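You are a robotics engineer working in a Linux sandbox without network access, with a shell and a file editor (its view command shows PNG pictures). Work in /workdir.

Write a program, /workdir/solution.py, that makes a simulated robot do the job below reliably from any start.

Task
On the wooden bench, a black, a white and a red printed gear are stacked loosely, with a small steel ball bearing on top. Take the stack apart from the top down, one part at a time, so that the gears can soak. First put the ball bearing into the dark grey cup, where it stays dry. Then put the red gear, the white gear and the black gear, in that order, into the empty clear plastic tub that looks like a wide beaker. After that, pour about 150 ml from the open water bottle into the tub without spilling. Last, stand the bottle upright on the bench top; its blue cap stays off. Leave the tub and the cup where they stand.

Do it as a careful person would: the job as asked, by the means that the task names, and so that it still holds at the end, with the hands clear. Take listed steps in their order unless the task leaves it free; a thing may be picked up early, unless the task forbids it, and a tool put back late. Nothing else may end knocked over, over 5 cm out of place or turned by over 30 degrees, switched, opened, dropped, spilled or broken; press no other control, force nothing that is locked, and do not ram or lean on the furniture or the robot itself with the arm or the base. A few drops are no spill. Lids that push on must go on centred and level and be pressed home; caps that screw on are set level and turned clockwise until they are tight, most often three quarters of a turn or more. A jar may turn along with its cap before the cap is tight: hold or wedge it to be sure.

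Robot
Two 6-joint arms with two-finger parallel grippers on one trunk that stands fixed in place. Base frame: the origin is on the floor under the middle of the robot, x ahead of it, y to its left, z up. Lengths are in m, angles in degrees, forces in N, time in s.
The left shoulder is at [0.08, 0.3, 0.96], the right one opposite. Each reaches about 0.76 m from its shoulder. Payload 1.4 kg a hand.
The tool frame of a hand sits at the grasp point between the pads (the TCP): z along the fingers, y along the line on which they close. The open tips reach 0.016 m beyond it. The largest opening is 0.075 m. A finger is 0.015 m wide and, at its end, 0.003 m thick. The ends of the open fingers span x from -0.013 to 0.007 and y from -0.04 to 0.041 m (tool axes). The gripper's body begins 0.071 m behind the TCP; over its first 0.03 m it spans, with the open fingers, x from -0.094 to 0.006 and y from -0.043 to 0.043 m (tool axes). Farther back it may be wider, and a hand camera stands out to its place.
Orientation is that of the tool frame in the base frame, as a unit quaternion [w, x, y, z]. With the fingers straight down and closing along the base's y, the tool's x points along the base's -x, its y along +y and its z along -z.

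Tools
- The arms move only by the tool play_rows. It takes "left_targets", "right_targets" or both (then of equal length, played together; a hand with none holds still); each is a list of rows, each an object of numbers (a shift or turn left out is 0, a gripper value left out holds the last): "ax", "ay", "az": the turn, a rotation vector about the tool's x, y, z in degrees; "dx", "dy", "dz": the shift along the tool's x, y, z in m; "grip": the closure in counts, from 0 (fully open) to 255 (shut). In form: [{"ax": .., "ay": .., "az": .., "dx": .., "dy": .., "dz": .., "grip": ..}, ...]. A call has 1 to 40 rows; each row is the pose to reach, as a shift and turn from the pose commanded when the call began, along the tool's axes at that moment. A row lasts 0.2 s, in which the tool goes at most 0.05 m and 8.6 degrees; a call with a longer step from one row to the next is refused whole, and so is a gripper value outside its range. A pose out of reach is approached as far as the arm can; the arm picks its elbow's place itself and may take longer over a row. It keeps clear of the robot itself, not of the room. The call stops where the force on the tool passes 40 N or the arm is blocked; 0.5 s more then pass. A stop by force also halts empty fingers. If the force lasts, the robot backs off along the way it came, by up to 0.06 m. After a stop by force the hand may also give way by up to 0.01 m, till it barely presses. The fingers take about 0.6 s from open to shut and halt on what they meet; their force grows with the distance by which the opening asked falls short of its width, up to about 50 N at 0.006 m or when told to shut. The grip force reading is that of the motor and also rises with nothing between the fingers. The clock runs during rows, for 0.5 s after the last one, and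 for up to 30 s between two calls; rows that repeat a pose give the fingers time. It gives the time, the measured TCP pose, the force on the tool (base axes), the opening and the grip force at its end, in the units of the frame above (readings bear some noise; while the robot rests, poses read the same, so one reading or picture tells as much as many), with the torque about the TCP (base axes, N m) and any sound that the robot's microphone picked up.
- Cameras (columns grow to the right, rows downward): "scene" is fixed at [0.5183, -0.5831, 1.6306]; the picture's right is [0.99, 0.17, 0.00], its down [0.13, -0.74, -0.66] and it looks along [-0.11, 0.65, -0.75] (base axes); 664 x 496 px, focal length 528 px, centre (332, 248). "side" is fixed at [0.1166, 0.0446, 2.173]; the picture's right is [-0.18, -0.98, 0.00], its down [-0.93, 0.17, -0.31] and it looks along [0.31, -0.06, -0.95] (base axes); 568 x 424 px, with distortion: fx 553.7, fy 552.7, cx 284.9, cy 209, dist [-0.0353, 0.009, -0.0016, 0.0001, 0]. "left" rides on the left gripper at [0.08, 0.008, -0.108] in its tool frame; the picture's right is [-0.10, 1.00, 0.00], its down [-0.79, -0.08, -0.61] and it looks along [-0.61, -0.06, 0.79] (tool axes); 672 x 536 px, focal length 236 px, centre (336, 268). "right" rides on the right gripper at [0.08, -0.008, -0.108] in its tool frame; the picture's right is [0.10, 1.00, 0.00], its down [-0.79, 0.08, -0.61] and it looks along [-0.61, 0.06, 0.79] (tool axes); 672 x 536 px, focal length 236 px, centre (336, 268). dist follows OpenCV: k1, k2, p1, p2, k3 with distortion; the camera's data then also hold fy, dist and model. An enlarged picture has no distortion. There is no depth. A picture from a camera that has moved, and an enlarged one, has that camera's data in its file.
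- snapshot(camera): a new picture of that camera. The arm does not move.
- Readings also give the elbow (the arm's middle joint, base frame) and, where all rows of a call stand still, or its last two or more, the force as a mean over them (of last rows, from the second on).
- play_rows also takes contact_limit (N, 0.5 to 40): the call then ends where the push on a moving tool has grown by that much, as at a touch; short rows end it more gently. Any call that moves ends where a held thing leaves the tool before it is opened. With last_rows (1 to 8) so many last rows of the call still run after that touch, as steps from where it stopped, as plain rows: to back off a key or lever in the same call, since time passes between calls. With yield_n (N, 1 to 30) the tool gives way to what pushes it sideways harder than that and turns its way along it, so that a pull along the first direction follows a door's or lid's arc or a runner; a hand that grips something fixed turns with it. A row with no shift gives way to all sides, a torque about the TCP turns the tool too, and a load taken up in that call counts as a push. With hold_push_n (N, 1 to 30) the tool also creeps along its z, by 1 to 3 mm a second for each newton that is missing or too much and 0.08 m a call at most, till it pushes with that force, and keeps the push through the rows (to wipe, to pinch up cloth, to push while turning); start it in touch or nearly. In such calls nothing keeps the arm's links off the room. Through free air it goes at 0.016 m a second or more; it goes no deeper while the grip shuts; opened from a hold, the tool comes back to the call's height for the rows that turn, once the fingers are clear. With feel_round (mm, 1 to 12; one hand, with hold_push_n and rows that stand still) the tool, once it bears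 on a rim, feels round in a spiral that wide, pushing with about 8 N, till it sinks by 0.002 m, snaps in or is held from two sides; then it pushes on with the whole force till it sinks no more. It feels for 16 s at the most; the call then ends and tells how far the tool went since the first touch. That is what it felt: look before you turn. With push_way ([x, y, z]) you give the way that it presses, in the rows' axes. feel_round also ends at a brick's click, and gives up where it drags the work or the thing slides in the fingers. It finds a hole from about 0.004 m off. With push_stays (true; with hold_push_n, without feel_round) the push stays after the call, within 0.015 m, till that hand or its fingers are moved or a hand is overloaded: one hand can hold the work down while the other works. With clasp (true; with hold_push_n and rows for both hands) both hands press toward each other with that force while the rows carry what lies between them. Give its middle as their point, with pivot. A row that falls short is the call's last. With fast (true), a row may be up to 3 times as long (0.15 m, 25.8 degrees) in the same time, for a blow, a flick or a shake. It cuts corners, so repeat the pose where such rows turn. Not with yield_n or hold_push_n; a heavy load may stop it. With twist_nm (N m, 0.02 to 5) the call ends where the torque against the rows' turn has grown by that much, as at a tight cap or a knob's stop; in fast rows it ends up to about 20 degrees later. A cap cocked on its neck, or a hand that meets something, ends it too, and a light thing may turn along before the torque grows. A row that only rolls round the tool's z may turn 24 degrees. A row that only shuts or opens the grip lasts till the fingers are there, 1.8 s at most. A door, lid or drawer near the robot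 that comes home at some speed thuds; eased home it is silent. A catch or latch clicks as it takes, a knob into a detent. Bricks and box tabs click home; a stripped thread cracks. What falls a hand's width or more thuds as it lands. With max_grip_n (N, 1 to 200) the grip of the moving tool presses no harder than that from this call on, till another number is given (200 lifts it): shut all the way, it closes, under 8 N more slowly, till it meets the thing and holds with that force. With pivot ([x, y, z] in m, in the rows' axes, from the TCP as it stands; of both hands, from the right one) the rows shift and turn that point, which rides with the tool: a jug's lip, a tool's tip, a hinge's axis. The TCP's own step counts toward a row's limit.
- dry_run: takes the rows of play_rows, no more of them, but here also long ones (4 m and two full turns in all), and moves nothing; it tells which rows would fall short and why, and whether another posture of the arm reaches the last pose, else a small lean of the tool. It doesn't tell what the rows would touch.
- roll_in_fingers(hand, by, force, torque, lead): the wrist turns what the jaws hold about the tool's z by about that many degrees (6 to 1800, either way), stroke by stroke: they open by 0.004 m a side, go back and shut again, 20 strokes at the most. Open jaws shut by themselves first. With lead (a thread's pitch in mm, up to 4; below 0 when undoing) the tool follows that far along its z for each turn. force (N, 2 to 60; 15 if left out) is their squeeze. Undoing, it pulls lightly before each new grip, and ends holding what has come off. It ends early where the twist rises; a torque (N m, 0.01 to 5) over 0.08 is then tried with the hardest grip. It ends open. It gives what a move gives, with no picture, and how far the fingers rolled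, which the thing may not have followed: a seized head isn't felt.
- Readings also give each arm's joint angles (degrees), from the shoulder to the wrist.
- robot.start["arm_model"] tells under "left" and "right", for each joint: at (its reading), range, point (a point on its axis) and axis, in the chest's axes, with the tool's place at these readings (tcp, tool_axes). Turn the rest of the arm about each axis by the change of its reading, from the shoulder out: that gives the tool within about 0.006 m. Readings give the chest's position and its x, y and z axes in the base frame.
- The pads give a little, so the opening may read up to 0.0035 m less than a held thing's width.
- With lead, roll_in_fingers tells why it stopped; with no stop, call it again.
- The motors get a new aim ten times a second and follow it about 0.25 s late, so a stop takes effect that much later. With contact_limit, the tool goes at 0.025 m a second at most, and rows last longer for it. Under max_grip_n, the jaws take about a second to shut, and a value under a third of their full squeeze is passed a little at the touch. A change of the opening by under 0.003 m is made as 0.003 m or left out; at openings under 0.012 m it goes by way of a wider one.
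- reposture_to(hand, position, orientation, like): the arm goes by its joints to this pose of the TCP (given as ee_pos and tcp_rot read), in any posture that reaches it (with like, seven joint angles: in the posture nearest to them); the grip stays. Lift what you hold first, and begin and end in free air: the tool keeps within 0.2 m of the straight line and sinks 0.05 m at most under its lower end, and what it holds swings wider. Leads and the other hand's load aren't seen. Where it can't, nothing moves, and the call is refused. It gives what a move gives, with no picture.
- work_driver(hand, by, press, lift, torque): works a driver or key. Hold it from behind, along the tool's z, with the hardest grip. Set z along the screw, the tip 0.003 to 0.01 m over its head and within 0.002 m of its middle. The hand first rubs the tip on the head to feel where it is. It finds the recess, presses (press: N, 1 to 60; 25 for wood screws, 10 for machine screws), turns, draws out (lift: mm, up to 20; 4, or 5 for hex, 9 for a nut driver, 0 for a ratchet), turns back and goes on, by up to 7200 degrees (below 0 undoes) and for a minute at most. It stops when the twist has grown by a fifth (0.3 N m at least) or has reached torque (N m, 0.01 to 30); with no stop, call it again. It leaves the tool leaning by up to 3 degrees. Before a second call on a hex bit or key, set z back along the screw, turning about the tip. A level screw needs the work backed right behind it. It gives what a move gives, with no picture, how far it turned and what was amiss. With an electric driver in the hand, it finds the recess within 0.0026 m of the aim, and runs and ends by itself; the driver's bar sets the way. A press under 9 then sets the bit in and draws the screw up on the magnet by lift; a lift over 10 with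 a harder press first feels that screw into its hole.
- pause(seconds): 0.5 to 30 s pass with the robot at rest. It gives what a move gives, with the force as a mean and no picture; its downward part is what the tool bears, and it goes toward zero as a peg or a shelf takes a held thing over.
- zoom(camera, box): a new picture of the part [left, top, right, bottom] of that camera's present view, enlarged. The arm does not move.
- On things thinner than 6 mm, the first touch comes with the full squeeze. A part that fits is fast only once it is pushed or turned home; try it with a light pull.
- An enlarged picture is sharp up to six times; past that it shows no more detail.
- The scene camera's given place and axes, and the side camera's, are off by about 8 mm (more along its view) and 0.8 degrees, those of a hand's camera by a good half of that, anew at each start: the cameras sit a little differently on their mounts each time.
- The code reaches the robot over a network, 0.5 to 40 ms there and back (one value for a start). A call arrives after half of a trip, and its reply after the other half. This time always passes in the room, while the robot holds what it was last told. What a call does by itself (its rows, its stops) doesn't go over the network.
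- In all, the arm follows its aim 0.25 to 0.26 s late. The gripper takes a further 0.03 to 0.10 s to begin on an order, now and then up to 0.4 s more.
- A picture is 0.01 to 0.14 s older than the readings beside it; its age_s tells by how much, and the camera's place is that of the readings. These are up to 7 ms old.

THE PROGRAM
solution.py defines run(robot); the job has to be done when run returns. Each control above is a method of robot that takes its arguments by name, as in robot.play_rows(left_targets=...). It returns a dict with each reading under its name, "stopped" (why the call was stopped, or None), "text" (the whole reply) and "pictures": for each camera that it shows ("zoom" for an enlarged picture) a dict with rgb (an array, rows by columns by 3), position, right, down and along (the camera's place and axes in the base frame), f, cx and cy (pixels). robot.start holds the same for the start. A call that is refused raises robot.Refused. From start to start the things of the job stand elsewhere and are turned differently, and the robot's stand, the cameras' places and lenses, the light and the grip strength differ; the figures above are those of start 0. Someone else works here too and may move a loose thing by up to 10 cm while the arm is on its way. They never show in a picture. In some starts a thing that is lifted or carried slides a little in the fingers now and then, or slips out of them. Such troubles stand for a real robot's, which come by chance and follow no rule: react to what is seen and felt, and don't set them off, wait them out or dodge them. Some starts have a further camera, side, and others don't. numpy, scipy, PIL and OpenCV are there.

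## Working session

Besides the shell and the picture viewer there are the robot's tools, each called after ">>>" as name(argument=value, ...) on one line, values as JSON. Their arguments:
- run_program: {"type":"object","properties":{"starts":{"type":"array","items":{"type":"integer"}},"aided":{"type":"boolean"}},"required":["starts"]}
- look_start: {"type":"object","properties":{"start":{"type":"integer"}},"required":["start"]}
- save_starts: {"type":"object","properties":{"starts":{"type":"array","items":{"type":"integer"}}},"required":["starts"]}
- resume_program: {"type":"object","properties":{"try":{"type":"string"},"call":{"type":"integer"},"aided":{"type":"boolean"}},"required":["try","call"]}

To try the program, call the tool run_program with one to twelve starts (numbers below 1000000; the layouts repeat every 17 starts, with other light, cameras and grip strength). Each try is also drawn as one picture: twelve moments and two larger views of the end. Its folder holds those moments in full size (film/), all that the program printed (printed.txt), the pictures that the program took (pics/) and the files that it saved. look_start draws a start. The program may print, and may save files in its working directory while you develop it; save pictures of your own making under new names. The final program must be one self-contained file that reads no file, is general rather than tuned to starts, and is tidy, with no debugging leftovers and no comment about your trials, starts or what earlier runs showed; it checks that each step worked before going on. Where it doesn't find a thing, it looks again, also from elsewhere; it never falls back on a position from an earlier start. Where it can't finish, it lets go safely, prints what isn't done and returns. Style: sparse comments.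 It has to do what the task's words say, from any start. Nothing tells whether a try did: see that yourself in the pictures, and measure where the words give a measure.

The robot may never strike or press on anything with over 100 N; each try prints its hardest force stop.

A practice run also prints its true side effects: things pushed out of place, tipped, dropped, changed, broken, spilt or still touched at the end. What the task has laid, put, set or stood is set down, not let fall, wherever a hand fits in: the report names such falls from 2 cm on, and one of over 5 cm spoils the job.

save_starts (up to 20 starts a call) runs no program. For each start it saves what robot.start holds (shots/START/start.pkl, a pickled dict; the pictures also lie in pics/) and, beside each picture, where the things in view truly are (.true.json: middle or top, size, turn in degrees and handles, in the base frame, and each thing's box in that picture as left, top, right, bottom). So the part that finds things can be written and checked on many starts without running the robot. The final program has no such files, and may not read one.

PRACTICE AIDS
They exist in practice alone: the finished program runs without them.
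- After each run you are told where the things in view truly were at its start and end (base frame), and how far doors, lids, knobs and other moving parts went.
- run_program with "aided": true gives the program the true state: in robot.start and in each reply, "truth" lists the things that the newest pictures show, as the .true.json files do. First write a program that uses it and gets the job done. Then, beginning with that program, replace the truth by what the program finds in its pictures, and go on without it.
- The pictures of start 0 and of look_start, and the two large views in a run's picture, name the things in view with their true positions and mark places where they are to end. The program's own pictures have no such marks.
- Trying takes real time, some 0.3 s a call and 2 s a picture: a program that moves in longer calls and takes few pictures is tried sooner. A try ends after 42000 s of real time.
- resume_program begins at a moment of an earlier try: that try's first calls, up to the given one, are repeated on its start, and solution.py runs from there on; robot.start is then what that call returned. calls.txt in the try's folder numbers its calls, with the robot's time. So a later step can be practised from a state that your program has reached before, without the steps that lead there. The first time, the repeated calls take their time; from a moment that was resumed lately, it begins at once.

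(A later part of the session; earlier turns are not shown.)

```bash
cd /workdir/dev; cat pl.py j2.py
```

```text
# ---------------------------------------------------------------- planning

SIZES = {"cup": [(0.036, 0.075)], "tub": [(0.05, 0.075)], "bottle": [(0.033, 0.145), (0.019, 0.188)],
         "black": [(0.03, 0.014)], "white": [(0.026, 0.02)], "red": [(0.022, 0.02)], "bearing": [(0.011, 0.007)]}
BOTTLE_BALLS = np.array([(0, 0, 0.02, 0.036), (0, 0, 0.055, 0.034), (0, 0, 0.09, 0.034), (0, 0, 0.12, 0.034),
                         (0, 0, 0.15, 0.024), (0, 0, 0.176, 0.018)])
BOTTLE_OUTLINE = np.array([(0.033, z) for z in np.linspace(0, 0.125, 14)]
                          + list(np.linspace((0.0305, 0.134), (0.0135, 0.168), 8)) + [(0.017, 0.17), (0.0135, 0.188)])
PARTS = ("black", "white", "red", "bearing")
LEVEL = {"white": 0.014, "red": 0.034, "bearing": 0.054}
GRIP_HEIGHT = {"black": 0.004, "white": 0.007, "red": 0.007, "bearing": -0.0015}
GAPE = {"black": OPEN, "white": OPEN, "red": 0.068, "bearing": 0.034}
INSIDE = {"cup": (0.029, 0.0328), "tub": (0.0384, 0.0465)}
CORNER = np.array([0.006, 0.0, 0.016])
LIP, NECK = np.array([0.0135, 0.0, 0.188]), np.array([0.0, 0.0, 0.1705])


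def over(foot, part, R, up):
    """Where the TCP is when the fingers' lowest corner is this far above its grip on a part."""
    return foot + (GRIP_HEIGHT[part] + up) * UP - R @ CORNER - 0.3 * up * R[..., 2] * [1, 1, 0]


def beside(foot, R, back):
    """Where the TCP is when it is this far short of its grip on the bottle."""
    return foot + (0.095 + 0.15 * back) * UP + (0.005 - back) * unit(R[..., 2] * [1, 1, 0])


def part_outline(part):
    radius, height = SIZES[part][0]
    return np.concatenate([ring(radius, z, n=16)[0] for z in (0, height)])


def deepest(vessel, points):
    """The lowest height of an origin at which its points (many sets of them) clear a vessel's wall."""
    low, high = INSIDE[vessel]
    out = norm(points[..., :2]) + 0.0025
    lowest = np.where(out > high, 0.079, np.interp(out, [low, high], [0.0, 0.075]))
    return (lowest - points[..., 2]).max(-1)


def pour_path(tub, way, spin, hold, tips, spot=(-0.022, 0.0)):
    """Tool poses that tip the bottle, held at the pose hold in its own axes, towards the bearing way.

    Its lip comes over the spot (along and across the way), as low as the bottle and the hand clear the rim.
    """
    tips, way, spin = np.asarray(tips, float), turn(2, way)[..., None, :, :], turn(2, spin)[..., None, :, :]
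    R, hand = turn(1, tips), np.r_[finger_points(0.063), PALM[:12, :3] + [-0.01, 0, 0.01]]
    hand = place(np.zeros(3), R @ spin, place(*hold, hand))
    bottle = place(np.zeros(3), R, np.insert(BOTTLE_OUTLINE, 1, 0, axis=1))
    feet = np.c_[spot[0] - np.interp(tips, [0, 20, 55, 75], [0.07, 0.04, 0.012, 0]), spot[1] + 0 * tips, 0 * tips] - R @ LIP
    rim = 0.08 + np.interp(tips, [45, 74], [0.025, 0])[:, None]
    lift = np.interp(tips, [0, 40], [0.11, 0.05]) - (feet[:, None] + bottle)[..., 2].min(-1)
    for points in (feet[:, None] + bottle, feet[:, None] + hand):
        lift = np.maximum(lift, (rim - np.maximum(norm(points[..., :2]) - 0.053, 0) - points[..., 2]).max(-1))
    feet, R = tub + (way @ (feet + lift[..., None] * UP)[..., None])[..., 0], way @ R @ spin
    return feet + R @ hold[0], R @ hold[1]


class Bench:
    """Knows where the things stand, as the scene camera sees them; each arm adds its own offset."""

    def __init__(self, robot):
        self.robot, self.scene = robot, Scene(robot)
        self.arms = [Arm(robot, "left"), Arm(robot, "right")]
        self.at, self.fits, self.done, self.pile, self.back = {}, {}, {}, {}, None

    def other(self, arm):
        return self.arms[arm is self.arms[0]]

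    # -- free space

    def posts(self, arm, skip=()):
        """The bench, the low and the tall clutter at its back, and the job's things."""
        back = self.back or 0.6
        posts = [(0.6, 0, 5, BENCH), (back + 5, 0, 5, BENCH + 0.045), (back + 5.13, 0, 5, BENCH + 0.35)]
        posts += [(x, y, r, z + h) for name, (x, y, z) in self.at.items() if name not in skip for r, h in SIZES[name]]
        return posts + np.insert(arm.offset, 2, 0)

    def room(self, arm, q, skip=(), opening=None, within=(), loaded=True):
        """Free space round the arm at many postures. The fingers may come close to the things within."""
        other, balls = self.other(arm), arm.balls(q) if loaded else arm_balls(arm.side, q)
        fingers = place(*tool_pose(arm.side, q), finger_points(opening or arm.width()))
        return np.min([gap_to_posts(*balls, self.posts(arm, skip)),
                       gap_to_balls(*balls, *other.balls(other.posture())) - 0.06,
                       gap_to_posts(fingers, 0, self.posts(arm, (*skip, *within))[1 if within else 0:])], 0)

    def rate_poses(self, arm, p, R, **options):
        """Scores choices of a row of poses by their free space and by the joints' reserve."""
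        q, margin = joints_for(arm.side, p, R)
        room, margin = self.room(arm, q, loaded=False, **options).min(-1), margin.min(-1)
        return np.minimum(room, 0.02) + 5 * np.minimum(room - 0.008, 0) + 0.001 * np.minimum(margin, 10) - (margin < 0)

    def travel(self, arm, p, R, pace=1.0):
        q, margin = joints_for(arm.side, p, R)
        path = margin > -3 and route(arm.side, arm.posture(), q, lambda q: self.room(arm, q), 0.025)
        if not path:
            raise Trouble(f"no way for the {arm.side} arm")
        arm.follow(np.concatenate([line(a, b, 1.0) for a, b in zip(path, path[1:])]), pace)

    def park(self, arm):
        if arm.way_out:
            (opening, p), arm.way_out = arm.way_out, None
            arm.grip(opening)
            arm.slide(p, pace=0.5)
        s = 1 if arm.side == "left" else -1
        p, arm.lean = np.array([0.28, 0.4 * s, 1.0]), np.eye(3)
        if norm(arm.pose()[0] - p) > 0.03:
            self.travel(arm, p, facing(10 * s, 20))

    def watch(self, arm, point, elevation, bearing, avoid=None):
        """Brings a hand's camera to a free place from which it looks at a point, best along this bearing."""
        aside, raised, lower, distance = choices(np.arange(-70, 71, 10), [0, 5], [0, 4, 8, 12], [0.34, 0.38, 0.42, 0.46])
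        R, point = facing(bearing + aside, 75 - elevation + lower + raised), point + arm.offset
        eye = point - distance[:, None] * (turn(2, bearing + aside) @ turn(1, elevation - lower))[..., 0]
        p = eye - R @ arm.eye
        score = self.rate_poses(arm, p[:, None], R[:, None]) - 0.001 * (raised + lower) - 0.0003 * np.abs(aside)
        sight = np.linspace(eye, point, 12, axis=1)[:, :-2]
        score += np.minimum(gap_to_posts(sight, 0, self.posts(arm, ("tub",))[1:]), 0.05) - 0.03 * distance
        if avoid:
            score += 3 * np.minimum(gap_to_balls(*arm_balls(arm.side, joints_for(arm.side, p, R)[0]), *avoid), 0.085)
        i = np.argmax(score)
        self.travel(arm, p[i], R[i], 0.7 if arm.home else 1.0)

    # -- finding

    def spot(self, camera, name, guess, reach):
        """Fits a thing near a guess and on its level. Gives the fit's score and the foot."""
        shape, guess = SHAPES[name], guess + camera.offset
        view = camera.look(guess + shape.middle * UP, 1.3 * shape.size + reach)
        lean = 1.0 if camera is self.scene else 3.0
        fit, foot = on_level(view, shape, guess, reach, 0.012 * lean, lean)
        return (fit if self.plausible(name, foot - camera.offset, view) else 0.0), foot - camera.offset

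    def plausible(self, name, foot, view):
        if foot[0] > (self.back or 0.72) + 0.05:
            return False
        if name not in PARTS:
            return True
        if "cup" in self.at and norm(np.cross(self.at["cup"] + 0.06 * UP - view.eye, unit(foot - view.eye))) < 0.025:
            return False
        return all(norm((foot - self.at[n])[:2]) > SIZES[n][0][0] for n in self.at if n not in PARTS)

    def hunt(self, camera, name):
        """The likeliest places of a thing in all that a camera sees."""
        middle = self.at.get(name, np.array([0.55, 0, BENCH])) * [1, 1, 0] + BENCH * UP + camera.offset
        if name == "bearing":
            views = (camera.look(middle + [x, y, 0], 0.11) for x, y in zip(*choices((0, -0.15, 0.15), (0, 0.17, -0.17))))
        else:
            views = [camera.look(middle, 10)]
        z = middle[2] + (0 if name == "bearing" else LEVEL.get(name, 0))
        for view in views:
            feet = [foot - camera.offset for foot in search(view, SHAPES[name], z, 8)]
            yield from [foot for foot in feet if self.plausible(name, foot, view)][:1 if name == "bearing" else 3]

    def cameras(self, arms, point):
        """The scene camera, then the hands' cameras from where they are and from above the point."""
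        yield self.scene
        for arm in arms:
            if arm.home:
                yield arm
            for elevation, aside in ((55, 0), (40, 35)):
                self.watch(arm, point, elevation, bearing_of(point - shoulder(arm.side)) + aside)
                yield arm
            if not arm.home:
                self.park(arm)

    def find(self, name, guesses=(), arms=None):
        """Finds a thing where it is expected, else anywhere in view, else from elsewhere."""
        guesses = [self.at[name], *guesses] if name in self.at else list(guesses)
        point = guesses[0] if guesses else np.array([0.53, 0.15 if name == "cup" else -0.12, BENCH])
        least, best = LEAST_FIT[name], (0.0, None)
        for camera in self.cameras(arms or self.arms[::1 if point[1] > 0 else -1], point):
            good = max(least, 0.7 * self.fits.get(name, 0.4))
            for places, reach in ((guesses, 0.02), (self.hunt(camera, name), 0.008)):
                for guess in places:
                    best = max(best, self.spot(camera, name, guess, reach), key=lambda found: found[0])
                    if best[0] > max(good, 0.3):
                        break
                if best[0] > good:
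                    break
            if best[0] > least:
                self.fits[name], self.at[name] = best
                return
        raise Trouble(f"the {name} can't be found")

    def survey(self):
        """Finds all that is still needed or may be in the way."""
        for name in ("cup", "tub", "bottle"):
            self.find(name)
        gears = [name for name in ("red", "white", "black") if name not in self.done]
        if gears:
            self.find(gears[0])
            top = self.at[gears[0]] * [1, 1, 0] + BENCH * UP
            self.back = self.back or top[0] + 0.13
            for name in gears[1:]:
                beneath = top + LEVEL.get(name, 0) * UP
                if name not in self.at or norm(self.at[name] - beneath) < 0.005:
                    self.at[name] = beneath
                else:
                    self.at[name] = max((self.spot(self.scene, name, guess, 0.01) for guess in (self.at[name], beneath)),
                                        key=lambda found: found[0])[1]
            if "bearing" not in self.done:
                self.find("bearing", [self.at["red"] + 0.02 * UP])
        for arm in self.arms:
            self.park(arm)

    def sight(self, arm, name, reach, **options):
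        """Measures a thing with a hand's camera. A small surprise is the arm's offset, a large one a move."""
        foot = arm.measure(SHAPES[name], self.at[name] + arm.offset, reach, **options)
        if foot is None:
            raise Lost(f"the {arm.side} camera doesn't see the {name}")
        if not arm.offset.any():
            for each in self.arms:
                each.offset = foot - self.at[name]
        elif norm(foot - self.at[name] - arm.offset) < 0.025:
            arm.offset = foot - self.at[name]
        else:
            self.at[name] = foot - arm.offset
            raise Moved(f"the {name} isn't where it was expected")
        return foot
```

```bash
cd /workdir/dev; cat j3.py
```

```text
# ---------------------------------------------------------------- the job

ASIDE, TILT = choices(np.arange(-80, 81, 5), np.arange(20, 56, 2.5))
AHEAD = {"cup": (-0.001, 0.006, 0.011, 0.014), "tub": (0.0, 0.007, 0.011, 0.012)}
SLANT_COST = {"cup": 0.0002, "tub": 0.003}


class Job(Bench):

    def rate_releases(self, arm, part, vessel, R, held):
        """Scores tool axes for letting go of a held outline, over what lies in the vessel and as low as the fingers fit.

        Also gives the TCP's places from the vessel's foot.
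        """
        radius, foot = SIZES[part][0][0], self.at[vessel] + arm.offset
        rest = 0.004 + sum(SIZES[name][0][1] for name, into in self.done.items() if into == vessel)
        ahead = np.interp(norm(R[:, :2, 2]), [0.34, 0.5, 0.64, 0.77], AHEAD[vessel])[:, None] * unit(R[..., 2] * [1, 1, 0])
        middle = self.pile.get(vessel, ahead)
        middle = unit(middle) * np.minimum(norm(middle), np.interp(rest, [0.003, 0.075], INSIDE[vessel]) - radius - 0.004)[..., None]
        outline = held @ np.swapaxes(R, 1, 2)
        spots = (middle - outline.mean(1)) * [1, 1, 0]
        z = np.maximum(deepest(vessel, place(spots, R, finger_points(2 * radius + 0.005))), deepest(vessel, place(spots, R, held)))
        fall = np.maximum(z + outline[..., 2].min(-1) - rest, 0)
        spots[:, 2] = rest + fall - outline[..., 2].min(-1)
        stops = np.stack([foot + spots, foot + spots * [1, 1, 0] + 0.135 * UP], 1)
        score = self.rate_poses(arm, stops, R[:, None], opening=2 * radius + 0.005, within=(vessel,), skip=(part,))
        slant = np.degrees(np.arccos(np.clip(unit(outline[:, 16] - outline[:, 0]) @ UP, -1, 1)))
        return score - fall - 5 * np.maximum(fall - 0.04, 0) - SLANT_COST[vessel] * slant, spots

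    def plan_release(self, arm, part, vessel, held):
        R = facing(bearing_of(self.at[vessel] - shoulder(arm.side)) + ASIDE, TILT)
        score, spots = self.rate_releases(arm, part, vessel, R, held)
        i = np.argmax(score - 0.00004 * np.abs(ASIDE))
        if score[i] < -0.5:
            raise Trouble(f"the {arm.side} hand doesn't reach the {vessel}")
        return spots[i], R[i]

    def plan_grasp(self, arm, part, vessel):
        """The tool axes for a grasp after which the part can be laid flat into the vessel."""
        R = facing(bearing_of(self.at[vessel] - shoulder(arm.side)) + ASIDE, TILT)
        flat = (part_outline(part) - over(np.zeros(3), part, R, 0)[:, None]) @ R
        later = (self.rate_releases(arm, part, vessel, R, flat)[0] - SLANT_COST[vessel] * np.abs(TILT - TILT[:, None])).max(1)
        foot = self.at[part] + arm.offset
        pile = [name for name in PARTS if name in self.at and norm((self.at[name] - self.at[part])[:2]) < 0.03]
        R = facing(bearing_of(foot - shoulder(arm.side)) + ASIDE, TILT)
        stops = np.stack([over(foot, part, R, up) for up in (0, 0.035, 0.065)], 1)
        score = later + self.rate_poses(arm, stops, R[:, None], opening=GAPE[part], within=pile)
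        i = np.argmax(score - 0.0002 * np.abs(TILT - 25) - 0.00004 * np.abs(ASIDE))
        return score[i], arm, R[i]

    def close_on(self, arm, name, force, balls):
        """Grips a thing that is covered by these balls."""
        p, R = arm.pose()
        arm.grip(0, max_grip_n=force)
        self.check_hold(arm, name)
        arm.home, arm.load = (name, p, R), np.c_[(balls[:, :3] - p) @ R, balls[:, 3]]

    def check_hold(self, arm, name):
        if not -0.008 < arm.width() - 2 * SIZES[name][0][0] < 0.002:
            raise Slipped(f"the fingers don't hold the {name}")

    def take(self, arm, part, R):
        """Grips a part and lifts it. Gives its outline in the tool's axes."""
        radius, height = SIZES[part][0]
        arm.grip(GAPE[part])
        self.travel(arm, over(self.at[part] + arm.offset, part, R, 0.065), R)
        for up, reach in ((0.035, 0.05), (0.014, 0.012), (0, 0.008), (0, 0.006)):
            foot = self.sight(arm, part, reach, depth=max(0.012, 0.7 * reach), lean=3.0 if reach > 0.02 else 2.0,
                              trust=(0.6, 0.6) if part == "bearing" else (0.5, 0))
            arm.way_out = GAPE[part], over(foot, part, R, 0.065)
            arm.settle(over(foot, part, R, up), R, 0.001 if up < 0.02 else 0.003, tries=3)
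        self.close_on(arm, part, 20, np.r_[foot + height / 2 * UP, radius + 0.003][None])
        _, p, gripped = arm.home
        arm.slide(p + 0.025 * UP, gripped, 0.5)
        arm.slide(arm.way_out[1], gripped, 0.5)
        self.check_hold(arm, part)
        arm.way_out = None
        return (part_outline(part) + foot - p) @ gripped

    def see_held(self, arm, part, held):
        """The held part's outline as the hand's camera sees it now."""
        p, R = arm.pose()
        outline = place(p, R, held)
        foot, axes = outline[:16].mean(0), unit(outline[[0, 4, 16]] - [outline[8], outline[12], outline[0]]).T
        found, axes, fit = locate(arm.look(outline.mean(0), 0.045), SHAPES[part], foot, axes, reach=0.006, depth=0.002, lean=1.5)
        return (place(found, axes, part_outline(part)) - p) @ R if fit > 0.3 else held

    def see_pile(self, arm, vessel, foot):
        """Finds where the topmost part lies in a vessel, and tells how far that is from where it was thought to lie."""
        inside = [name for name in PARTS if self.done.get(name) == vessel]
        if not inside:
            return 0.0
        guess = foot + (0.004 + sum(SIZES[name][0][1] for name in inside[1:])) * UP
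        fit, found = on_level(arm.look(guess + 0.01 * UP, 0.055), SHAPES[inside[0]], guess, 0.018, 0.004, 2.0)
        before = self.pile[vessel]
        if fit > 0.22:
            self.pile[vessel] = (found - foot) * [1, 1, 0]
        return norm(self.pile[vessel] - before)

    def come_over(self, arm, part, vessel, held):
        """Carries a part to just above its vessel, which is sought anew if it isn't there."""
        for _ in range(5):
            spot, R = self.plan_release(arm, part, vessel, held)
            self.travel(arm, self.at[vessel] + arm.offset + spot * [1, 1, 0] + 0.135 * UP, R, 0.7)
            try:
                foot = self.sight(arm, vessel, 0.04, lean=3.0)
                arm.settle(foot + np.r_[spot[:2], 0.115], R, 0.0015, tries=3)
                foot = self.sight(arm, vessel, 0.012)
                if self.see_pile(arm, vessel, foot) < 0.006:
                    return foot, spot, R
            except Moved:
                continue
            except Lost:
                self.find(vessel, arms=[arm])
        raise Trouble(f"the {arm.side} hand doesn't get over the {vessel}")

    def put(self, arm, part, vessel, held):
        foot, spot, R = self.come_over(arm, part, vessel, held)
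        arm.settle(foot + np.r_[spot[:2], 0.095], R, 0.0015, tries=3)
        closer = arm.measure(SHAPES[vessel], foot, 0.005, depth=0.004, trust=(0, 0), least=0.25)
        foot = foot if closer is None else closer
        self.see_pile(arm, vessel, foot)
        held = self.see_held(arm, part, held)
        spot = self.rate_releases(arm, part, vessel, R[None], held)[1][0]
        arm.way_out = 2 * SIZES[part][0][0] + 0.005, foot + np.r_[spot[:2], 0.135]
        arm.settle(foot + np.r_[spot[:2], spot[2] + 0.012], R, 0.0015, tries=1)
        arm.settle(foot + spot, R, 0.001, 0.3, tries=4)
        self.check_hold(arm, part)
        self.done[part], self.pile[vessel] = vessel, place(spot, R, held).mean(0) * [1, 1, 0]

    def move_part(self, part, vessel):
        self.survey()
        score, arm, R = max((self.plan_grasp(arm, part, vessel) for arm in self.arms), key=lambda plan: plan[0])
        if score < -0.5:
            raise Trouble(f"no arm can take the {part} to the {vessel}")
        held = self.take(arm, part, R)
        home = self.at.pop(part)
        try:
            self.put(arm, part, vessel, held)
        except Trouble:
            self.at[part] = home
            raise
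        arm.home, arm.load = None, arm.load[:0]
        self.park(arm)

    def plan_bottle(self, arm):
        foot = self.at["bottle"] + arm.offset
        straight = bearing_of(foot - shoulder(arm.side))
        heading, tilt = choices(straight + np.arange(-70, 71, 5), [62, 65, 68, 71, 74])
        R = facing(heading, tilt)
        stops = np.stack([beside(foot, R, back) for back in (0.09, 0.045, 0)] + [beside(foot + 0.11 * UP, R, 0)], 1)
        score = self.rate_poses(arm, stops, R[:, None], opening=OPEN, skip=("bottle",))
        score -= 0.0005 * np.abs(tilt - 68) + 0.00005 * np.abs(heading - straight)
        i = np.argmax(score)
        R = facing(0, tilt[i])
        return score[i] + self.plan_pour(arm, (beside(0, R, 0), R))[0], arm, facing(heading[i], tilt[i])

    def take_bottle(self, arm, R):
        """Grips the bottle and lifts it. Gives the tool's pose in the bottle's axes."""
        arm.grip(OPEN)
        self.travel(arm, beside(self.at["bottle"] + arm.offset, R, 0.09) + 0.02 * UP, R)
        for back, reach, trust in ((0.07, 0.04, 0.7), (0.05, 0.012, 0.5), (0.03, 0.01, 0), (0, 0.008, 0)):
            foot = self.sight(arm, "bottle", reach, lean=3.0 if reach > 0.02 else 1.5, trust=(trust, trust), least=0.14)
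            arm.way_out = OPEN, beside(foot, R, 0.09)
            arm.settle(beside(foot, R, back), R, 0.0015 if back < 0.06 else 0.004, tries=3)
        self.close_on(arm, "bottle", 30, BOTTLE_BALLS + np.r_[foot, 0])
        _, p, R = arm.home
        for up in (0.04, 0.04, 0.11):
            arm.slide(p + up * UP, R, 0.4)
            self.check_hold(arm, "bottle")
        arm.way_out = None
        axes = turn(2, -bearing_of(R[:, 2]))
        return axes @ (p - foot), axes @ R

    def set_down(self, arm):
        """Sets what the hand holds down where it came from, and lets go."""
        name, p, R = arm.home
        here = arm.pose()[0]
        top = max(here[2], p[2] + 0.11)
        for stop in (np.r_[here[:2], top], np.r_[p[:2], top])[2 * (norm((here - p)[:2]) < 0.02):]:
            arm.slide(stop, R if stop[0] == p[0] else None, 0.5)
        arm.look(p, 0.15)
        arm.settle(p + 0.015 * UP, R, 0.003, tries=2)
        if name == "bottle":
            arm.way_out = OPEN, p + beside(0, R, 0.09) - beside(0, R, 0)
            for depth in (0.012, 0.02, 0.028):
                arm.slide(p - depth * UP, R, 0.3)
                if arm.pose()[0][2] > p[2] - depth + 0.006:
                    break
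        else:
            arm.way_out = GAPE[name], p + 0.065 * UP
            arm.settle(p, R, tries=2)
        arm.look(p, 0.15)
        arm.home, arm.load = None, arm.load[:0]

    def plan_pour(self, arm, hold):
        """The bearing of the pour and the hand's turn about the bottle."""
        s = 1 if arm.side == "right" else -1
        way, spin = choices(s * np.arange(30, 151, 10), s * np.arange(-60, 21, 5))
        tub = self.at["tub"] + arm.offset
        p, R = pour_path(tub, way, spin, hold, [0, 20, 40, 55, 70, 80, 90, 100])
        bottle = place(p, R, (np.r_[BOTTLE_BALLS[:, :3], [1.1 * NECK]] - hold[0]) @ hold[1])
        room = gap_to_posts(bottle[..., :-1, :], BOTTLE_BALLS[:, 3], self.posts(arm, ("bottle", "tub"))).min(-1)
        margin = joints_for(arm.side, p, R)[1].min(-1)
        score = self.rate_poses(arm, p, R, opening=0.063, skip=("bottle", "tub")) + 3 * np.minimum(room - 0.02, 0)
        score += 0.001 * np.minimum(margin, 12) - (bottle[:, -2, -1, 2] - tub[2] - 0.1)
        score -= 0.0001 * np.abs(way - 90 * s) + 0.0002 * np.abs(spin)
        i = np.argmax(score)
        return score[i], way[i], spin[i]

    def water(self):
        """Takes the bottle, pours what is still wanted and stands the bottle down again."""
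        self.survey()
        score, arm, R = max(map(self.plan_bottle, self.arms), key=lambda plan: plan[0])
        if score < -0.5:
            raise Trouble("no arm can take the bottle")
        hold = self.take_bottle(arm, R)
        home, watcher = self.at.pop("bottle"), self.other(arm)
        try:
            pour = self.line_up(arm, watcher, hold)
            try:
                pour.aim()
                pour.fill()
                self.done["water"] = "tub"
            finally:
                pour.tip_to(0, 0.5)
        finally:
            self.at["bottle"] = home
        self.park(watcher)
        self.set_down(arm)
        self.park(arm)

    def line_up(self, arm, watcher, hold):
        """Carries the bottle to the tub and brings the other hand's camera to watch."""
        for _ in range(4):
            score, *plan = self.plan_pour(arm, hold)
            if score < -0.5:
                break
            pour = Pour(arm, watcher, self.at["tub"] + arm.offset, hold, *plan)
            arm.slide(*(pose[0] for pose in pour.poses([0])), 0.5)
            balls, radii = arm.balls(joints_for(arm.side, *pour.poses([0, 30, 60, 90]))[0])
            self.watch(watcher, self.at["tub"] + 0.04 * UP, 42, pour.way + 180, (balls.reshape(-1, 3), np.tile(radii, 4)))
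            pour.seen = watcher.measure(SHAPES["tub"], self.at["tub"] + watcher.offset, 0.045, 0.025, 3.5, (1, 1), 0.12)
            if pour.seen is not None:
                return pour
            self.park(watcher)
            self.find("tub", arms=[watcher])
            self.park(watcher)
        raise Trouble("the bottle can't be lined up with the tub")

    def prepare(self):
        for arm in self.arms:
            arm.slide(arm.pose()[0] + [-0.04, 0, 0.06], pace=0.5)
            self.park(arm)
            arm.find_fingers()

    def recover(self, slipped):
        for arm in sorted(self.arms, key=lambda arm: bool(arm.home)):
            if arm.home and not slipped:
                self.set_down(arm)
            arm.home, arm.load = None, arm.load[:0]
            self.park(arm)

    def attempt(self, step, *arguments):
        """Runs a step; after trouble the hands let go safely and it begins anew."""
        for _ in range(6):
            try:
                step(*arguments)
                return True
            except Trouble as trouble:
                print(trouble)
                self.recover(isinstance(trouble, Slipped))
        return False


def run(robot):
    job = Job(robot)
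    job.prepare()
    for part in PARTS[::-1]:
        if not job.attempt(job.move_part, part, "cup" if part == "bearing" else "tub"):
            return
    job.attempt(job.water)
    job.survey()
```

```bash
cd /workdir/dev; cat po.py; cat hook.py relook.py nopour.py
```

```text
# ---------------------------------------------------------------- pouring

LEVELS = np.arange(0.004, 0.0601, 0.0005)


class Pour:
    """Tips the bottle over the tub while the other hand's camera watches."""

    def __init__(self, arm, watcher, tub, hold, way, spin):
        self.arm, self.watcher, self.tub, self.hold, self.way, self.spin = arm, watcher, tub, hold, way, spin
        self.tip, self.seen = 0.0, None

    def poses(self, tips):
        return pour_path(self.tub, self.way, self.spin, self.hold, tips)

    def tip_to(self, tip, pace, gain=1.0):
        p, R = self.poses(np.linspace(self.tip, tip, int(abs(tip - self.tip) / 2) + 2)[1:])
        self.tip = tip
        self.arm.follow(joints_for(self.arm.side, p, R)[0], pace, gain)

    def aim(self):
        """Tips the bottle part way and corrects its pose till its neck is seen where it belongs over the tub."""
        for tip, reach, trust in ((45, 0.05, 0.8), (54, 0.02, 0.7), (70, 0.012, 0.0)):
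            self.tip_to(tip, 0.5)
            p, tool = self.arm.pose()
            R = tool @ self.hold[1].T
            neck = self.seen + p + R @ (NECK - self.hold[0]) - self.tub
            view = self.watcher.look(neck - 0.02 * R[:, 2], 0.05 + reach)
            found, axes, fit = locate(view, SHAPES["neck"], neck, R, reach=reach, depth=0.008, lean=1 + 5 * trust)
            print('aim', tip, 'neck %.2f' % fit, ((found - neck) * 1000).round(1), np.degrees(np.cross(R[:, 2], axes[:, 2])), TRUE[NAMES['bottle']].get('tilt') if TRUE else '')
            if fit > 0.14:
                ray, sure = unit(found - view.eye), np.interp(fit, [0.18, 0.3], [0.2, 0.8])
                found = view.eye + ray * (sure * norm(found - view.eye) + (1 - sure) * norm(neck - view.eye))
                R = rotation(trust * np.degrees(np.cross(R[:, 2], axes[:, 2]))) @ R
                self.hold = self.hold[0], R.T @ tool
                self.tub = p + R @ (NECK - self.hold[0]) - (found - self.seen)
        self.tip_to(72, 0.5)

    def look(self):
        """The colour of the tub's far wall at each level, and the brightness of its inside."""
        view = self.watcher.look(self.seen + 0.045 * UP, 0.085)
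        R = turn(2, bearing_of(view.eye - self.seen))
        wall = np.array([ring(np.interp(z, [0.003, 0.075], INSIDE["tub"]), z, 100, 260, 90)[0] for z in LEVELS])
        inside = np.array([ring(r, z, n=60)[0] for r, z in zip(*choices((0.01, 0.02, 0.03), (0.01, 0.025, 0.04, 0.05)))])
        return (view.sample(view.layer("warm", 1.2), place(self.seen, R, wall)),
                view.sample(view.layer("light", 1.2), place(self.seen, R, inside)))

    def level(self, wall, dry):
        rise = (wall[6:] - wall[:-6]) / 0.15
        rise = np.minimum(rise, rise - (dry[6:] - dry[:-6]) / 0.15)
        strength = np.nan_to_num(rise / (1 + np.abs(rise))).mean(1)
        return LEVELS[3:-3][np.argmax(strength)], strength.max()

    def fill(self):
        self.tip_to(74, 0.5, 0.25)
        dry, last = self.look()
        onset = None
        while self.tip < (100 if onset is None else min(onset + 10.5, 100)):
            self.tip_to(self.tip + (1.2 if onset is None else 0.6), 1.0, 0.25)
            wall, inside = self.look()
            stir, last = np.mean(np.abs(inside - last) > 0.25), inside
            if onset is None and stir > 0.02:
                onset = self.tip
            level, strength = self.level(wall, dry)
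            STATE.setdefault('fill', []).append((self.tip, stir, level, strength))
            if onset and strength > 0.15 and 0.041 < level < 0.048 and self.tip > onset + 6:
                break
        self.tip_to(70, 1.3, 0.25)
        self.look()
        self.arm.robot.pause(seconds=1.5)
        print('onset', onset, 'end', STATE['fill'][-1], self.level(self.look()[0], dry))


# ---- dev hook
import pickle, traceback, sys, time
np.set_printoptions(precision=1, suppress=True, linewidth=200)
NAMES={'bearing':'ball bearing','red':'red printed gear','white':'white printed gear','black':'black printed gear','cup':'grey bead cup','tub':'clear soak tub','bottle':'distilled water bottle','cap':'lid'}
LOG=[];MOVES=[];TRUE={};TAG=[''];LAST=[None];NOTE=[];STATE={}
def slim(r): return {k:v for k,v in r.items() if k not in('pictures','truth')}
def true_foot(n):
    t=TRUE[NAMES[n]]; return np.r_[t['centre'][:2],t['foot_top_z'][0]]
def where():
    f=sys._getframe(2); out=[]; name=''
    while f:
        if f.f_code.co_name in('find','survey','take','come_over','put','take_bottle','set_down','line_up','aim','fill','park','find_fingers','recover','hunt','see_pile','see_held','dev_release'): out.append(f.f_code.co_name)
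        name=name or (f.f_code.co_name not in('run','_run') and (f.f_locals.get('name') or f.f_locals.get('part'))) or ''
        f=f.f_back
    return (out[0] if out else '')+' '+(name if isinstance(name,str) else '')
def flush():
    v=LAST[0]; LAST[0]=None
    if v is not None: e=LOG[-1]; e['pic']=dict(e['pic'],position=v.eye,right=v.axes[0],down=v.axes[1],along=v.axes[2])
class Spy:
    def __init__(s,r):
        s.r=r; s.start=r.start; s.Refused=r.Refused; s.last=r.start; s.note(r.start)
    def note(s,r):
        for t in r.get('truth') or []: TRUE[t['name']]=t
    def __getattr__(s,name):
        f=getattr(s.r,name)
        def call(**kw):
            r=f(**kw); s.note(r)
            if name in('zoom','snapshot'):
                pic=r['pictures']['zoom' if name=='zoom' else kw['camera']]
                flush(); pic=dict(pic); w=where(); pic['rgb']=cv2.imencode('.png',pic['rgb'])[1] if w.startswith('fill') else cv2.imencode('.jpg',pic['rgb'],[cv2.IMWRITE_JPEG_QUALITY,98,cv2.IMWRITE_JPEG_SAMPLING_FACTOR,cv2.IMWRITE_JPEG_SAMPLING_FACTOR_444])[1]
                LOG.append(dict(tag=w,wall=time.time(),cam=kw['camera'],pic=pic,T=dict(TRUE),read=slim(s.last),clock=r.get('clock'),call=len(MOVES)+len(LOG)))
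            else:
                s.last=r; MOVES.append((name,kw,slim(r),where()))
            return r
        return call
_zoom_on=zoom_on
def zoom_on(*a):
    v=_zoom_on(*a); LOG[-1]['view']=(v.eye,v.axes); LAST[0]=v; return v
_locate=locate
def locate(view,shape,foot,*a,**k):
    r=_locate(view,shape,foot,*a,**k); n=[k for k,v in SHAPES.items() if v is shape][0]
    LOG[-1].setdefault('fits',[]).append((n,foot,*r)); return r
_print=print
def print(*a,**k): _print('[%d/%d]'%(len(LOG),len(MOVES)),*a,**k)
_run=run
def run(robot):
    t0=time.process_time()
    try: _run(Spy(robot))
    except Exception: print(traceback.format_exc()[-1500:])
    finally:
        flush()
        pickle.dump((LOG,MOVES,STATE),open('log.pkl','wb')); print('cpu %.0f clock %.0f'%(time.process_time()-t0,MOVES[-1][2]['clock']))
Job.water=lambda self:None
_park=Bench.park
def dev_release(self,arm,opening):
    p=arm.pose()[0]; arm.look(p-.01*UP,.06); arm.grip(opening); arm.look(p-.01*UP,.06)
def park(self,arm):
    if arm.way_out and len(self.done)>1:
        dev_release(self,arm,arm.way_out[0]); p=arm.pose()[0]; _park(self,arm); return
    _park(self,arm)
Bench.park=park
def fill(self): self.look()
Pour.fill=fill
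```

```bash
cd /workdir/dev; cat t22.py; cat t19.py; cat t23.py; cat lay.py; cat dbg.py | head -40
```

```text
exec(open('/workdir/solution.py').read().split('# ---- dev hook')[0])
import pickle,time
from lay import layout
np.set_printoptions(precision=0,suppress=True,linewidth=200)
class Rb: pass
for i in range(17):
    rb=Rb(); rb.start=pickle.load(open(f'/workdir/shots/{i}/start.pkl','rb')); J=Job(rb); L=layout(i)
    for a in J.arms:
        s=1 if a.side=='left' else -1; a.read=(lambda s=s:(np.array([.28,.4*s,1.]),facing(10*s,20)))
    for n in('cup','tub','bottle'): J.at[n]=np.r_[L[n],BENCH]
    for n in PARTS: J.at[n]=np.r_[L['stack'],BENCH+LEVEL.get(n,0)]
    J.back=L['stack'][0]+.13; out=[]; t0=time.process_time()
    for part in PARTS[::-1]:
        v='cup' if part=='bearing' else 'tub'
        sc,arm,R=max((J.plan_grasp(a,part,v) for a in J.arms),key=lambda p:p[0])
        held=(part_outline(part)-over(np.zeros(3),part,R,0))@R; J.at.pop(part)
        spot,R2=J.plan_release(arm,part,v,held); o=place(spot,R2,held)
        rest=.004+sum(SIZES[n][0][1] for n,k in J.done.items() if k==v)
        J.done[part]=v; J.pile[v]=o.mean(0)*[1,1,0]
        tl=lambda R:np.degrees(np.arccos(-R[2,2]))
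        out.append('%s %s t%.0f>%.0f h%.0f f%.0f c%s'%(part[:2],arm.side[0],tl(R),tl(R2),bearing_of(R2[:,2]),(o[:,2].min()-rest)*1000,J.pile[v][:2]*1000))
    print(i,' | '.join(out),'%.1fs'%(time.process_time()-t0))
import sys
exec(open('/workdir/solution.py').read().split('# ---- dev hook')[0]); exec(open('/workdir/dev/dbg.py').read())
np.set_printoptions(precision=0,suppress=True,linewidth=200)
N={'bearing':'ball bearing','red':'red printed gear','white':'white printed gear','black':'black printed gear','tub':'clear soak tub','bottle':'distilled water bottle'}
def ht(r,h):
    w,x,y,z=r[h+'_tcp_rot']; R=Rotation.from_quat([x,y,z,w]).as_matrix(); return '%s h%.0f t%.0f'%(h[0],bearing_of(R[:,1])-90,np.degrees(np.arccos(-R[2,2])))
for run in sys.argv[1:]:
    L,M=load(run)[:2]; print(run)
    for n in('red','white','black'):
        tk=[e for e in L if e['tag']=='take '+n]; pu=[i for i,e in enumerate(L) if e['tag']=='put '+n]
        if not pu: continue
        h=tk[-1]['cam']; e=L[pu[-1]]; mv=[m for m in M if m[3]=='put '+n][-1][2]
        aft=[x for x in L[pu[-1]+1:] if x['tag']=='find tub'][0]['T']
        c=np.r_[e['T'][N['tub']]['centre'][:2],.85]
        f=lambda T,n:f"{(np.array(T[N[n]]['centre'])-c)*1000}{T[N[n]].get('tilt','')}"
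        print(' ',n,'grasp',ht(tk[-1]['read'],h),'rel',ht(mv,h),'over',f(e['T'],n),'move',(np.array(mv[h+'_ee_pos'])-e['read'][h+'_ee_pos'])*1000,'after',*[f(aft,k) for k in('red','white','black')[:1+('red','white','black').index(n)]],'tub',(np.array(aft[N['tub']]['centre'])-e['T'][N['tub']]['centre'])*1000)
import sys
exec(open('/workdir/solution.py').read().split('# ---- dev hook')[0].split('Job.water=')[0]); exec(open('/workdir/dev/dbg.py').read())
np.set_printoptions(precision=0,suppress=True,linewidth=200)
N={'red':'red printed gear','white':'white printed gear','black':'black printed gear','tub':'clear soak tub'}
ims=[]
for run in sys.argv[1:]:
    L,M=load(run)[:2]; print(run)
    idx=[i for i,e in enumerate(L) if e['tag'].startswith('dev_release')][::2]
    for n,i in zip(('red','white','black'),idx):
        k=[j for j in range(i,len(L)) if L[j]['tag']=='find tub'][0]; c=np.r_[L[i-1]['T'][N['tub']]['centre'][:2],.85]
        f=lambda T,n:f"{(np.array(T[N[n]]['centre'])-c)[:2+(n!='tub')]*1000}{T[N[n]].get('tilt','') if n!='tub' else ''}"
        b={'red':'tub','white':'red','black':'white'}[n]
        print(' ',i,n,*[f(L[j]['T'],n) for j in(i,i+1,k)],'|',b,*[f(L[j]['T'],b) for j in(i,i+1,k)],'| tub',*[f(L[j]['T'],'tub') for j in(i,i+1,k)],'w',L[i]['read'][L[i]['cam']+'_gripper_width'])
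import json,glob,numpy as np
def things(i):
    T={}
    for f in glob.glob(f'/workdir/shots/{i}/pics/*.true.json'):
        for t in json.load(open(f))['things']: T[t['name']]=t
    return T
N=dict(stack='black printed gear',cup='grey bead cup',tub='clear soak tub',bottle='distilled water bottle',cap='lid')
def layout(i):
    T=things(i); return {k:np.array(T[n]['centre'][:2]) for k,n in N.items() if n in T}
if __name__=='__main__':
    for i in range(17):
        L=layout(i); print(i,' '.join(f"{k}({v[0]:.3f},{v[1]:.3f})" for k,v in L.items()),'tub-bottle %.3f'%np.linalg.norm(L['tub']-L['bottle']),'tub-stack %.3f'%np.linalg.norm(L['tub']-L['stack']),'b-s %.3f'%np.linalg.norm(L['bottle']-L['stack']))
import sys,glob,pickle,time,json
sys.path.insert(0,'/workdir/dev')
from mont import mont
def load(n):
    a=str(n).split(':'); d=glob.glob(f'/workdir/runs/{int(a[0]):03d}_start'+(a[1] if len(a)>1 else '*'))[0]; r=pickle.load(open(d+'/log.pkl','rb'))
    for e in r[0]:
        if e['pic']['rgb'].ndim<3: e['pic']['rgb']=cv2.imdecode(e['pic']['rgb'],1)
    return r
def draw(view,shape,foot,axes,im=None,col=(0,255,0)):
    if im is None: im=view.rgb[...,::-1].copy()
    to=(view.eye-foot)@axes; eye=np.array([norm(to[:2]),0,to[2]]); R=axes@turn(2,bearing_of(to))
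    for pts,*_ in shape.build(eye):
        for u,v in view.pixel(place(foot,R,pts)): cv2.circle(im,(int((u-.5)*16),int((v-.5)*16)),14,col,-1,cv2.LINE_AA,4)
    return im
def leanof(axes): return np.degrees([-axes[1,2],axes[0,2]])
def truefoot(e,n):
    t=e['T'][n]; return np.r_[t['centre'][:2],t['foot_top_z'][0]]
def dims(v,build,mid,foot,axes,p0,sp=.001,widths=(.002,.001,.0005,.00025),n=150):
    def sc(X,w): return np.array([Shape(lambda e:build(e,*r[5:]),mid,0,0).rate(v,(foot+mid*axes[:,2]+r[:3])[None],(axes@turn(0,r[3])@turn(1,r[4]))[None],w)[0] for r in X])
    y,s=climb(sc,np.r_[np.zeros(5),p0],[.001]*3+[.4,.4]+[sp]*len(p0),widths,n,7)
    A=axes@turn(0,y[3])@turn(1,y[4]); return foot+mid*axes[:,2]+y[:3]-mid*A[:,2],A,y[5:],s
def side(v,foot,axes,r0,r1,z0,z1,s,step=.01):
    to=(v.eye-foot)@axes; R=axes@turn(2,bearing_of(to))
    r,z=np.meshgrid(np.arange(r0,r1,1/s),np.arange(z1,z0,-1/s))
    c=np.abs(r)/norm(to[:2]); P=np.stack([np.abs(r)*c,r*np.sqrt(1-c*c),z],-1)@R.T+foot
    uv=(v.pixel(P)-.5).astype(np.float32); im=cv2.remap(v.rgb[...,::-1],uv,None,cv2.INTER_CUBIC); ov=im.copy()
    for t in np.arange(-.2,.2,step):
        x=int(round((t-r0)*s));y=int(round((z1-t)*s)); cv2.line(ov,(x,0),(x,3000),(0,255,0));cv2.line(ov,(0,y),(3000,y),(0,255,0))
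    im=cv2.addWeighted(im,.8,ov,.2,0)
    for t in np.arange(-.2,.2,step):
        x=int(round((t-r0)*s));y=int(round((z1-t)*s)); cv2.putText(im,'%d'%round(t*1000),(x+1,10),0,.35,(0,255,255)); cv2.putText(im,'%d'%round(t*1000),(1,y-1),0,.35,(0,255,255))
    return im
def show(ims,cols,f='/workdir/dev/a.png',sc=1):
    M=mont(ims,cols)
    if sc!=1: M=cv2.resize(M,None,fx=sc,fy=sc,interpolation=cv2.INTER_AREA)
    cv2.imwrite(f,M)
```

```bash
cd /workdir/dev; time python3 t22.py; ls ../runs | tail -30; nproc; free -g
```

```text
0 be l t38>20 h-20 f33 c[-1.  0.] | re r t30>30 h8 f23 c[7. 1.] | wh r t28>28 h8 f7 c[7. 1.] | bl r t32>32 h8 f0 c[7. 1.] 1.0s
1 be l t28>23 h-14 f36 c[ 1. -0.] | re l t28>28 h-42 f22 c[ 4. -4.] | wh l t28>28 h-42 f10 c[ 4. -4.] | bl l t28>28 h-42 f0 c[ 4. -4.] 1.0s
2 be l t32>23 h-9 f35 c[ 1. -0.] | re r t35>35 h12 f28 c[9. 2.] | wh r t32>32 h2 f12 c[9. 2.] | bl r t32>32 h12 f1 c[9. 2.] 0.9s
3 be l t28>32 h-14 f39 c[ 7. -2.] | re l t30>30 h-39 f23 c[ 5. -4.] | wh l t30>30 h-39 f11 c[ 5. -4.] | bl l t32>32 h-39 f0 c[ 5. -4.] 0.9s
4 be l t40>25 h-14 f35 c[ 3. -1.] | re r t43>43 h21 f32 c[10.  4.] | wh r t48>48 h21 f21 c[10.  4.] | bl r t45>45 h21 f7 c[8. 3.] 0.9s
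5 be l t30>23 h-30 f36 c[ 1. -0.] | re r t23>23 h22 f20 c[2. 1.] | wh r t25>25 h22 f9 c[2. 1.] | bl r t30>30 h22 f2 c[2. 1.] 1.0s
6 be l t28>23 h-4 f36 c[ 1. -0.] | re r t40>40 h27 f30 c[10.  5.] | wh r t38>38 h27 f14 c[10.  5.] | bl r t43>43 h27 f4 c[8. 4.] 0.9s
7 be l t28>23 h-16 f36 c[ 1. -0.] | re r t40>40 h17 f30 c[11.  3.] | wh r t40>40 h17 f15 c[10.  3.] | bl r t38>38 h17 f2 c[9. 3.] 1.0s
8 be l t38>38 h-20 f42 c[ 9. -3.] | re r t30>30 h16 f23 c[7. 2.] | wh r t28>28 h16 f7 c[7. 2.] | bl r t32>32 h16 f0 c[7. 2.] 0.9s
9 be l t25>23 h-11 f37 c[ 1. -0.] | re r t28>28 h23 f22 c[5. 2.] | wh r t25>25 h23 f8 c[5. 2.] | bl r t28>28 h23 f0 c[5. 2.] 1.0s
10 be l t32>23 h-7 f35 c[ 1. -0.] | re r t35>35 h22 f28 c[8. 3.] | wh r t35>35 h22 f13 c[8. 3.] | bl r t35>35 h22 f1 c[8. 3.] 0.9s
11 be l t25>23 h-22 f37 c[ 1. -0.] | re r t28>28 h13 f22 c[5. 1.] | wh r t25>25 h13 f8 c[5. 1.] | bl r t28>28 h13 f0 c[5. 1.] 1.0s
12 be l t38>20 h-17 f33 c[-1.  0.] | re l t43>43 h-41 f32 c[ 8. -7.] | wh l t43>43 h-41 f16 c[ 8. -7.] | bl l t43>43 h-41 f4 c[ 7. -6.] 0.9s
13 be l t40>43 h-16 f44 c[11. -3.] | re l t43>43 h-42 f32 c[ 8. -7.] | wh l t43>43 h-42 f16 c[ 8. -7.] | bl l t43>43 h-42 f4 c[ 7. -6.] 0.9s
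14 be l t40>20 h-19 f32 c[-1.  0.] | re r t45>45 h20 f35 c[11.  4.] | wh r t45>45 h20 f18 c[10.  4.] | bl r t45>45 h20 f7 c[8. 3.] 0.9s
15 be l t32>32 h-17 f40 c[ 7. -2.] | re r t35>35 h13 f28 c[9. 2.] | wh r t32>32 h13 f9 c[9. 2.] | bl r t32>32 h13 f1 c[9. 2.] 0.9s
16 be l t43>35 h-21 f40 c[ 8. -3.] | re r t43>43 h19 f32 c[11.  4.] | wh r t43>43 h19 f16 c[10.  3.] | bl r t45>45 h19 f7 c[9. 3.] 0.9s
008_start0
009_start0
010_start1
011_start1
012_start4
013_start0
013_start13
014_start20
014_start22
015_start23
015_start31
016_start34
016_start42
016_start48
016_start49
017_start51
017_start55
017_start56
017_start57
017_start63
017_start65
018_start51
018_start55
018_start57
019_start55
019_start57
020_start55
020_start57
021_start51
021_start53
2
               total        used        free      shared  buff/cache   available
Mem:               3           0           3           0           0           3
Swap:              0           0           0
real	0m16.476s
user	0m15.188s
sys	0m1.337s
```

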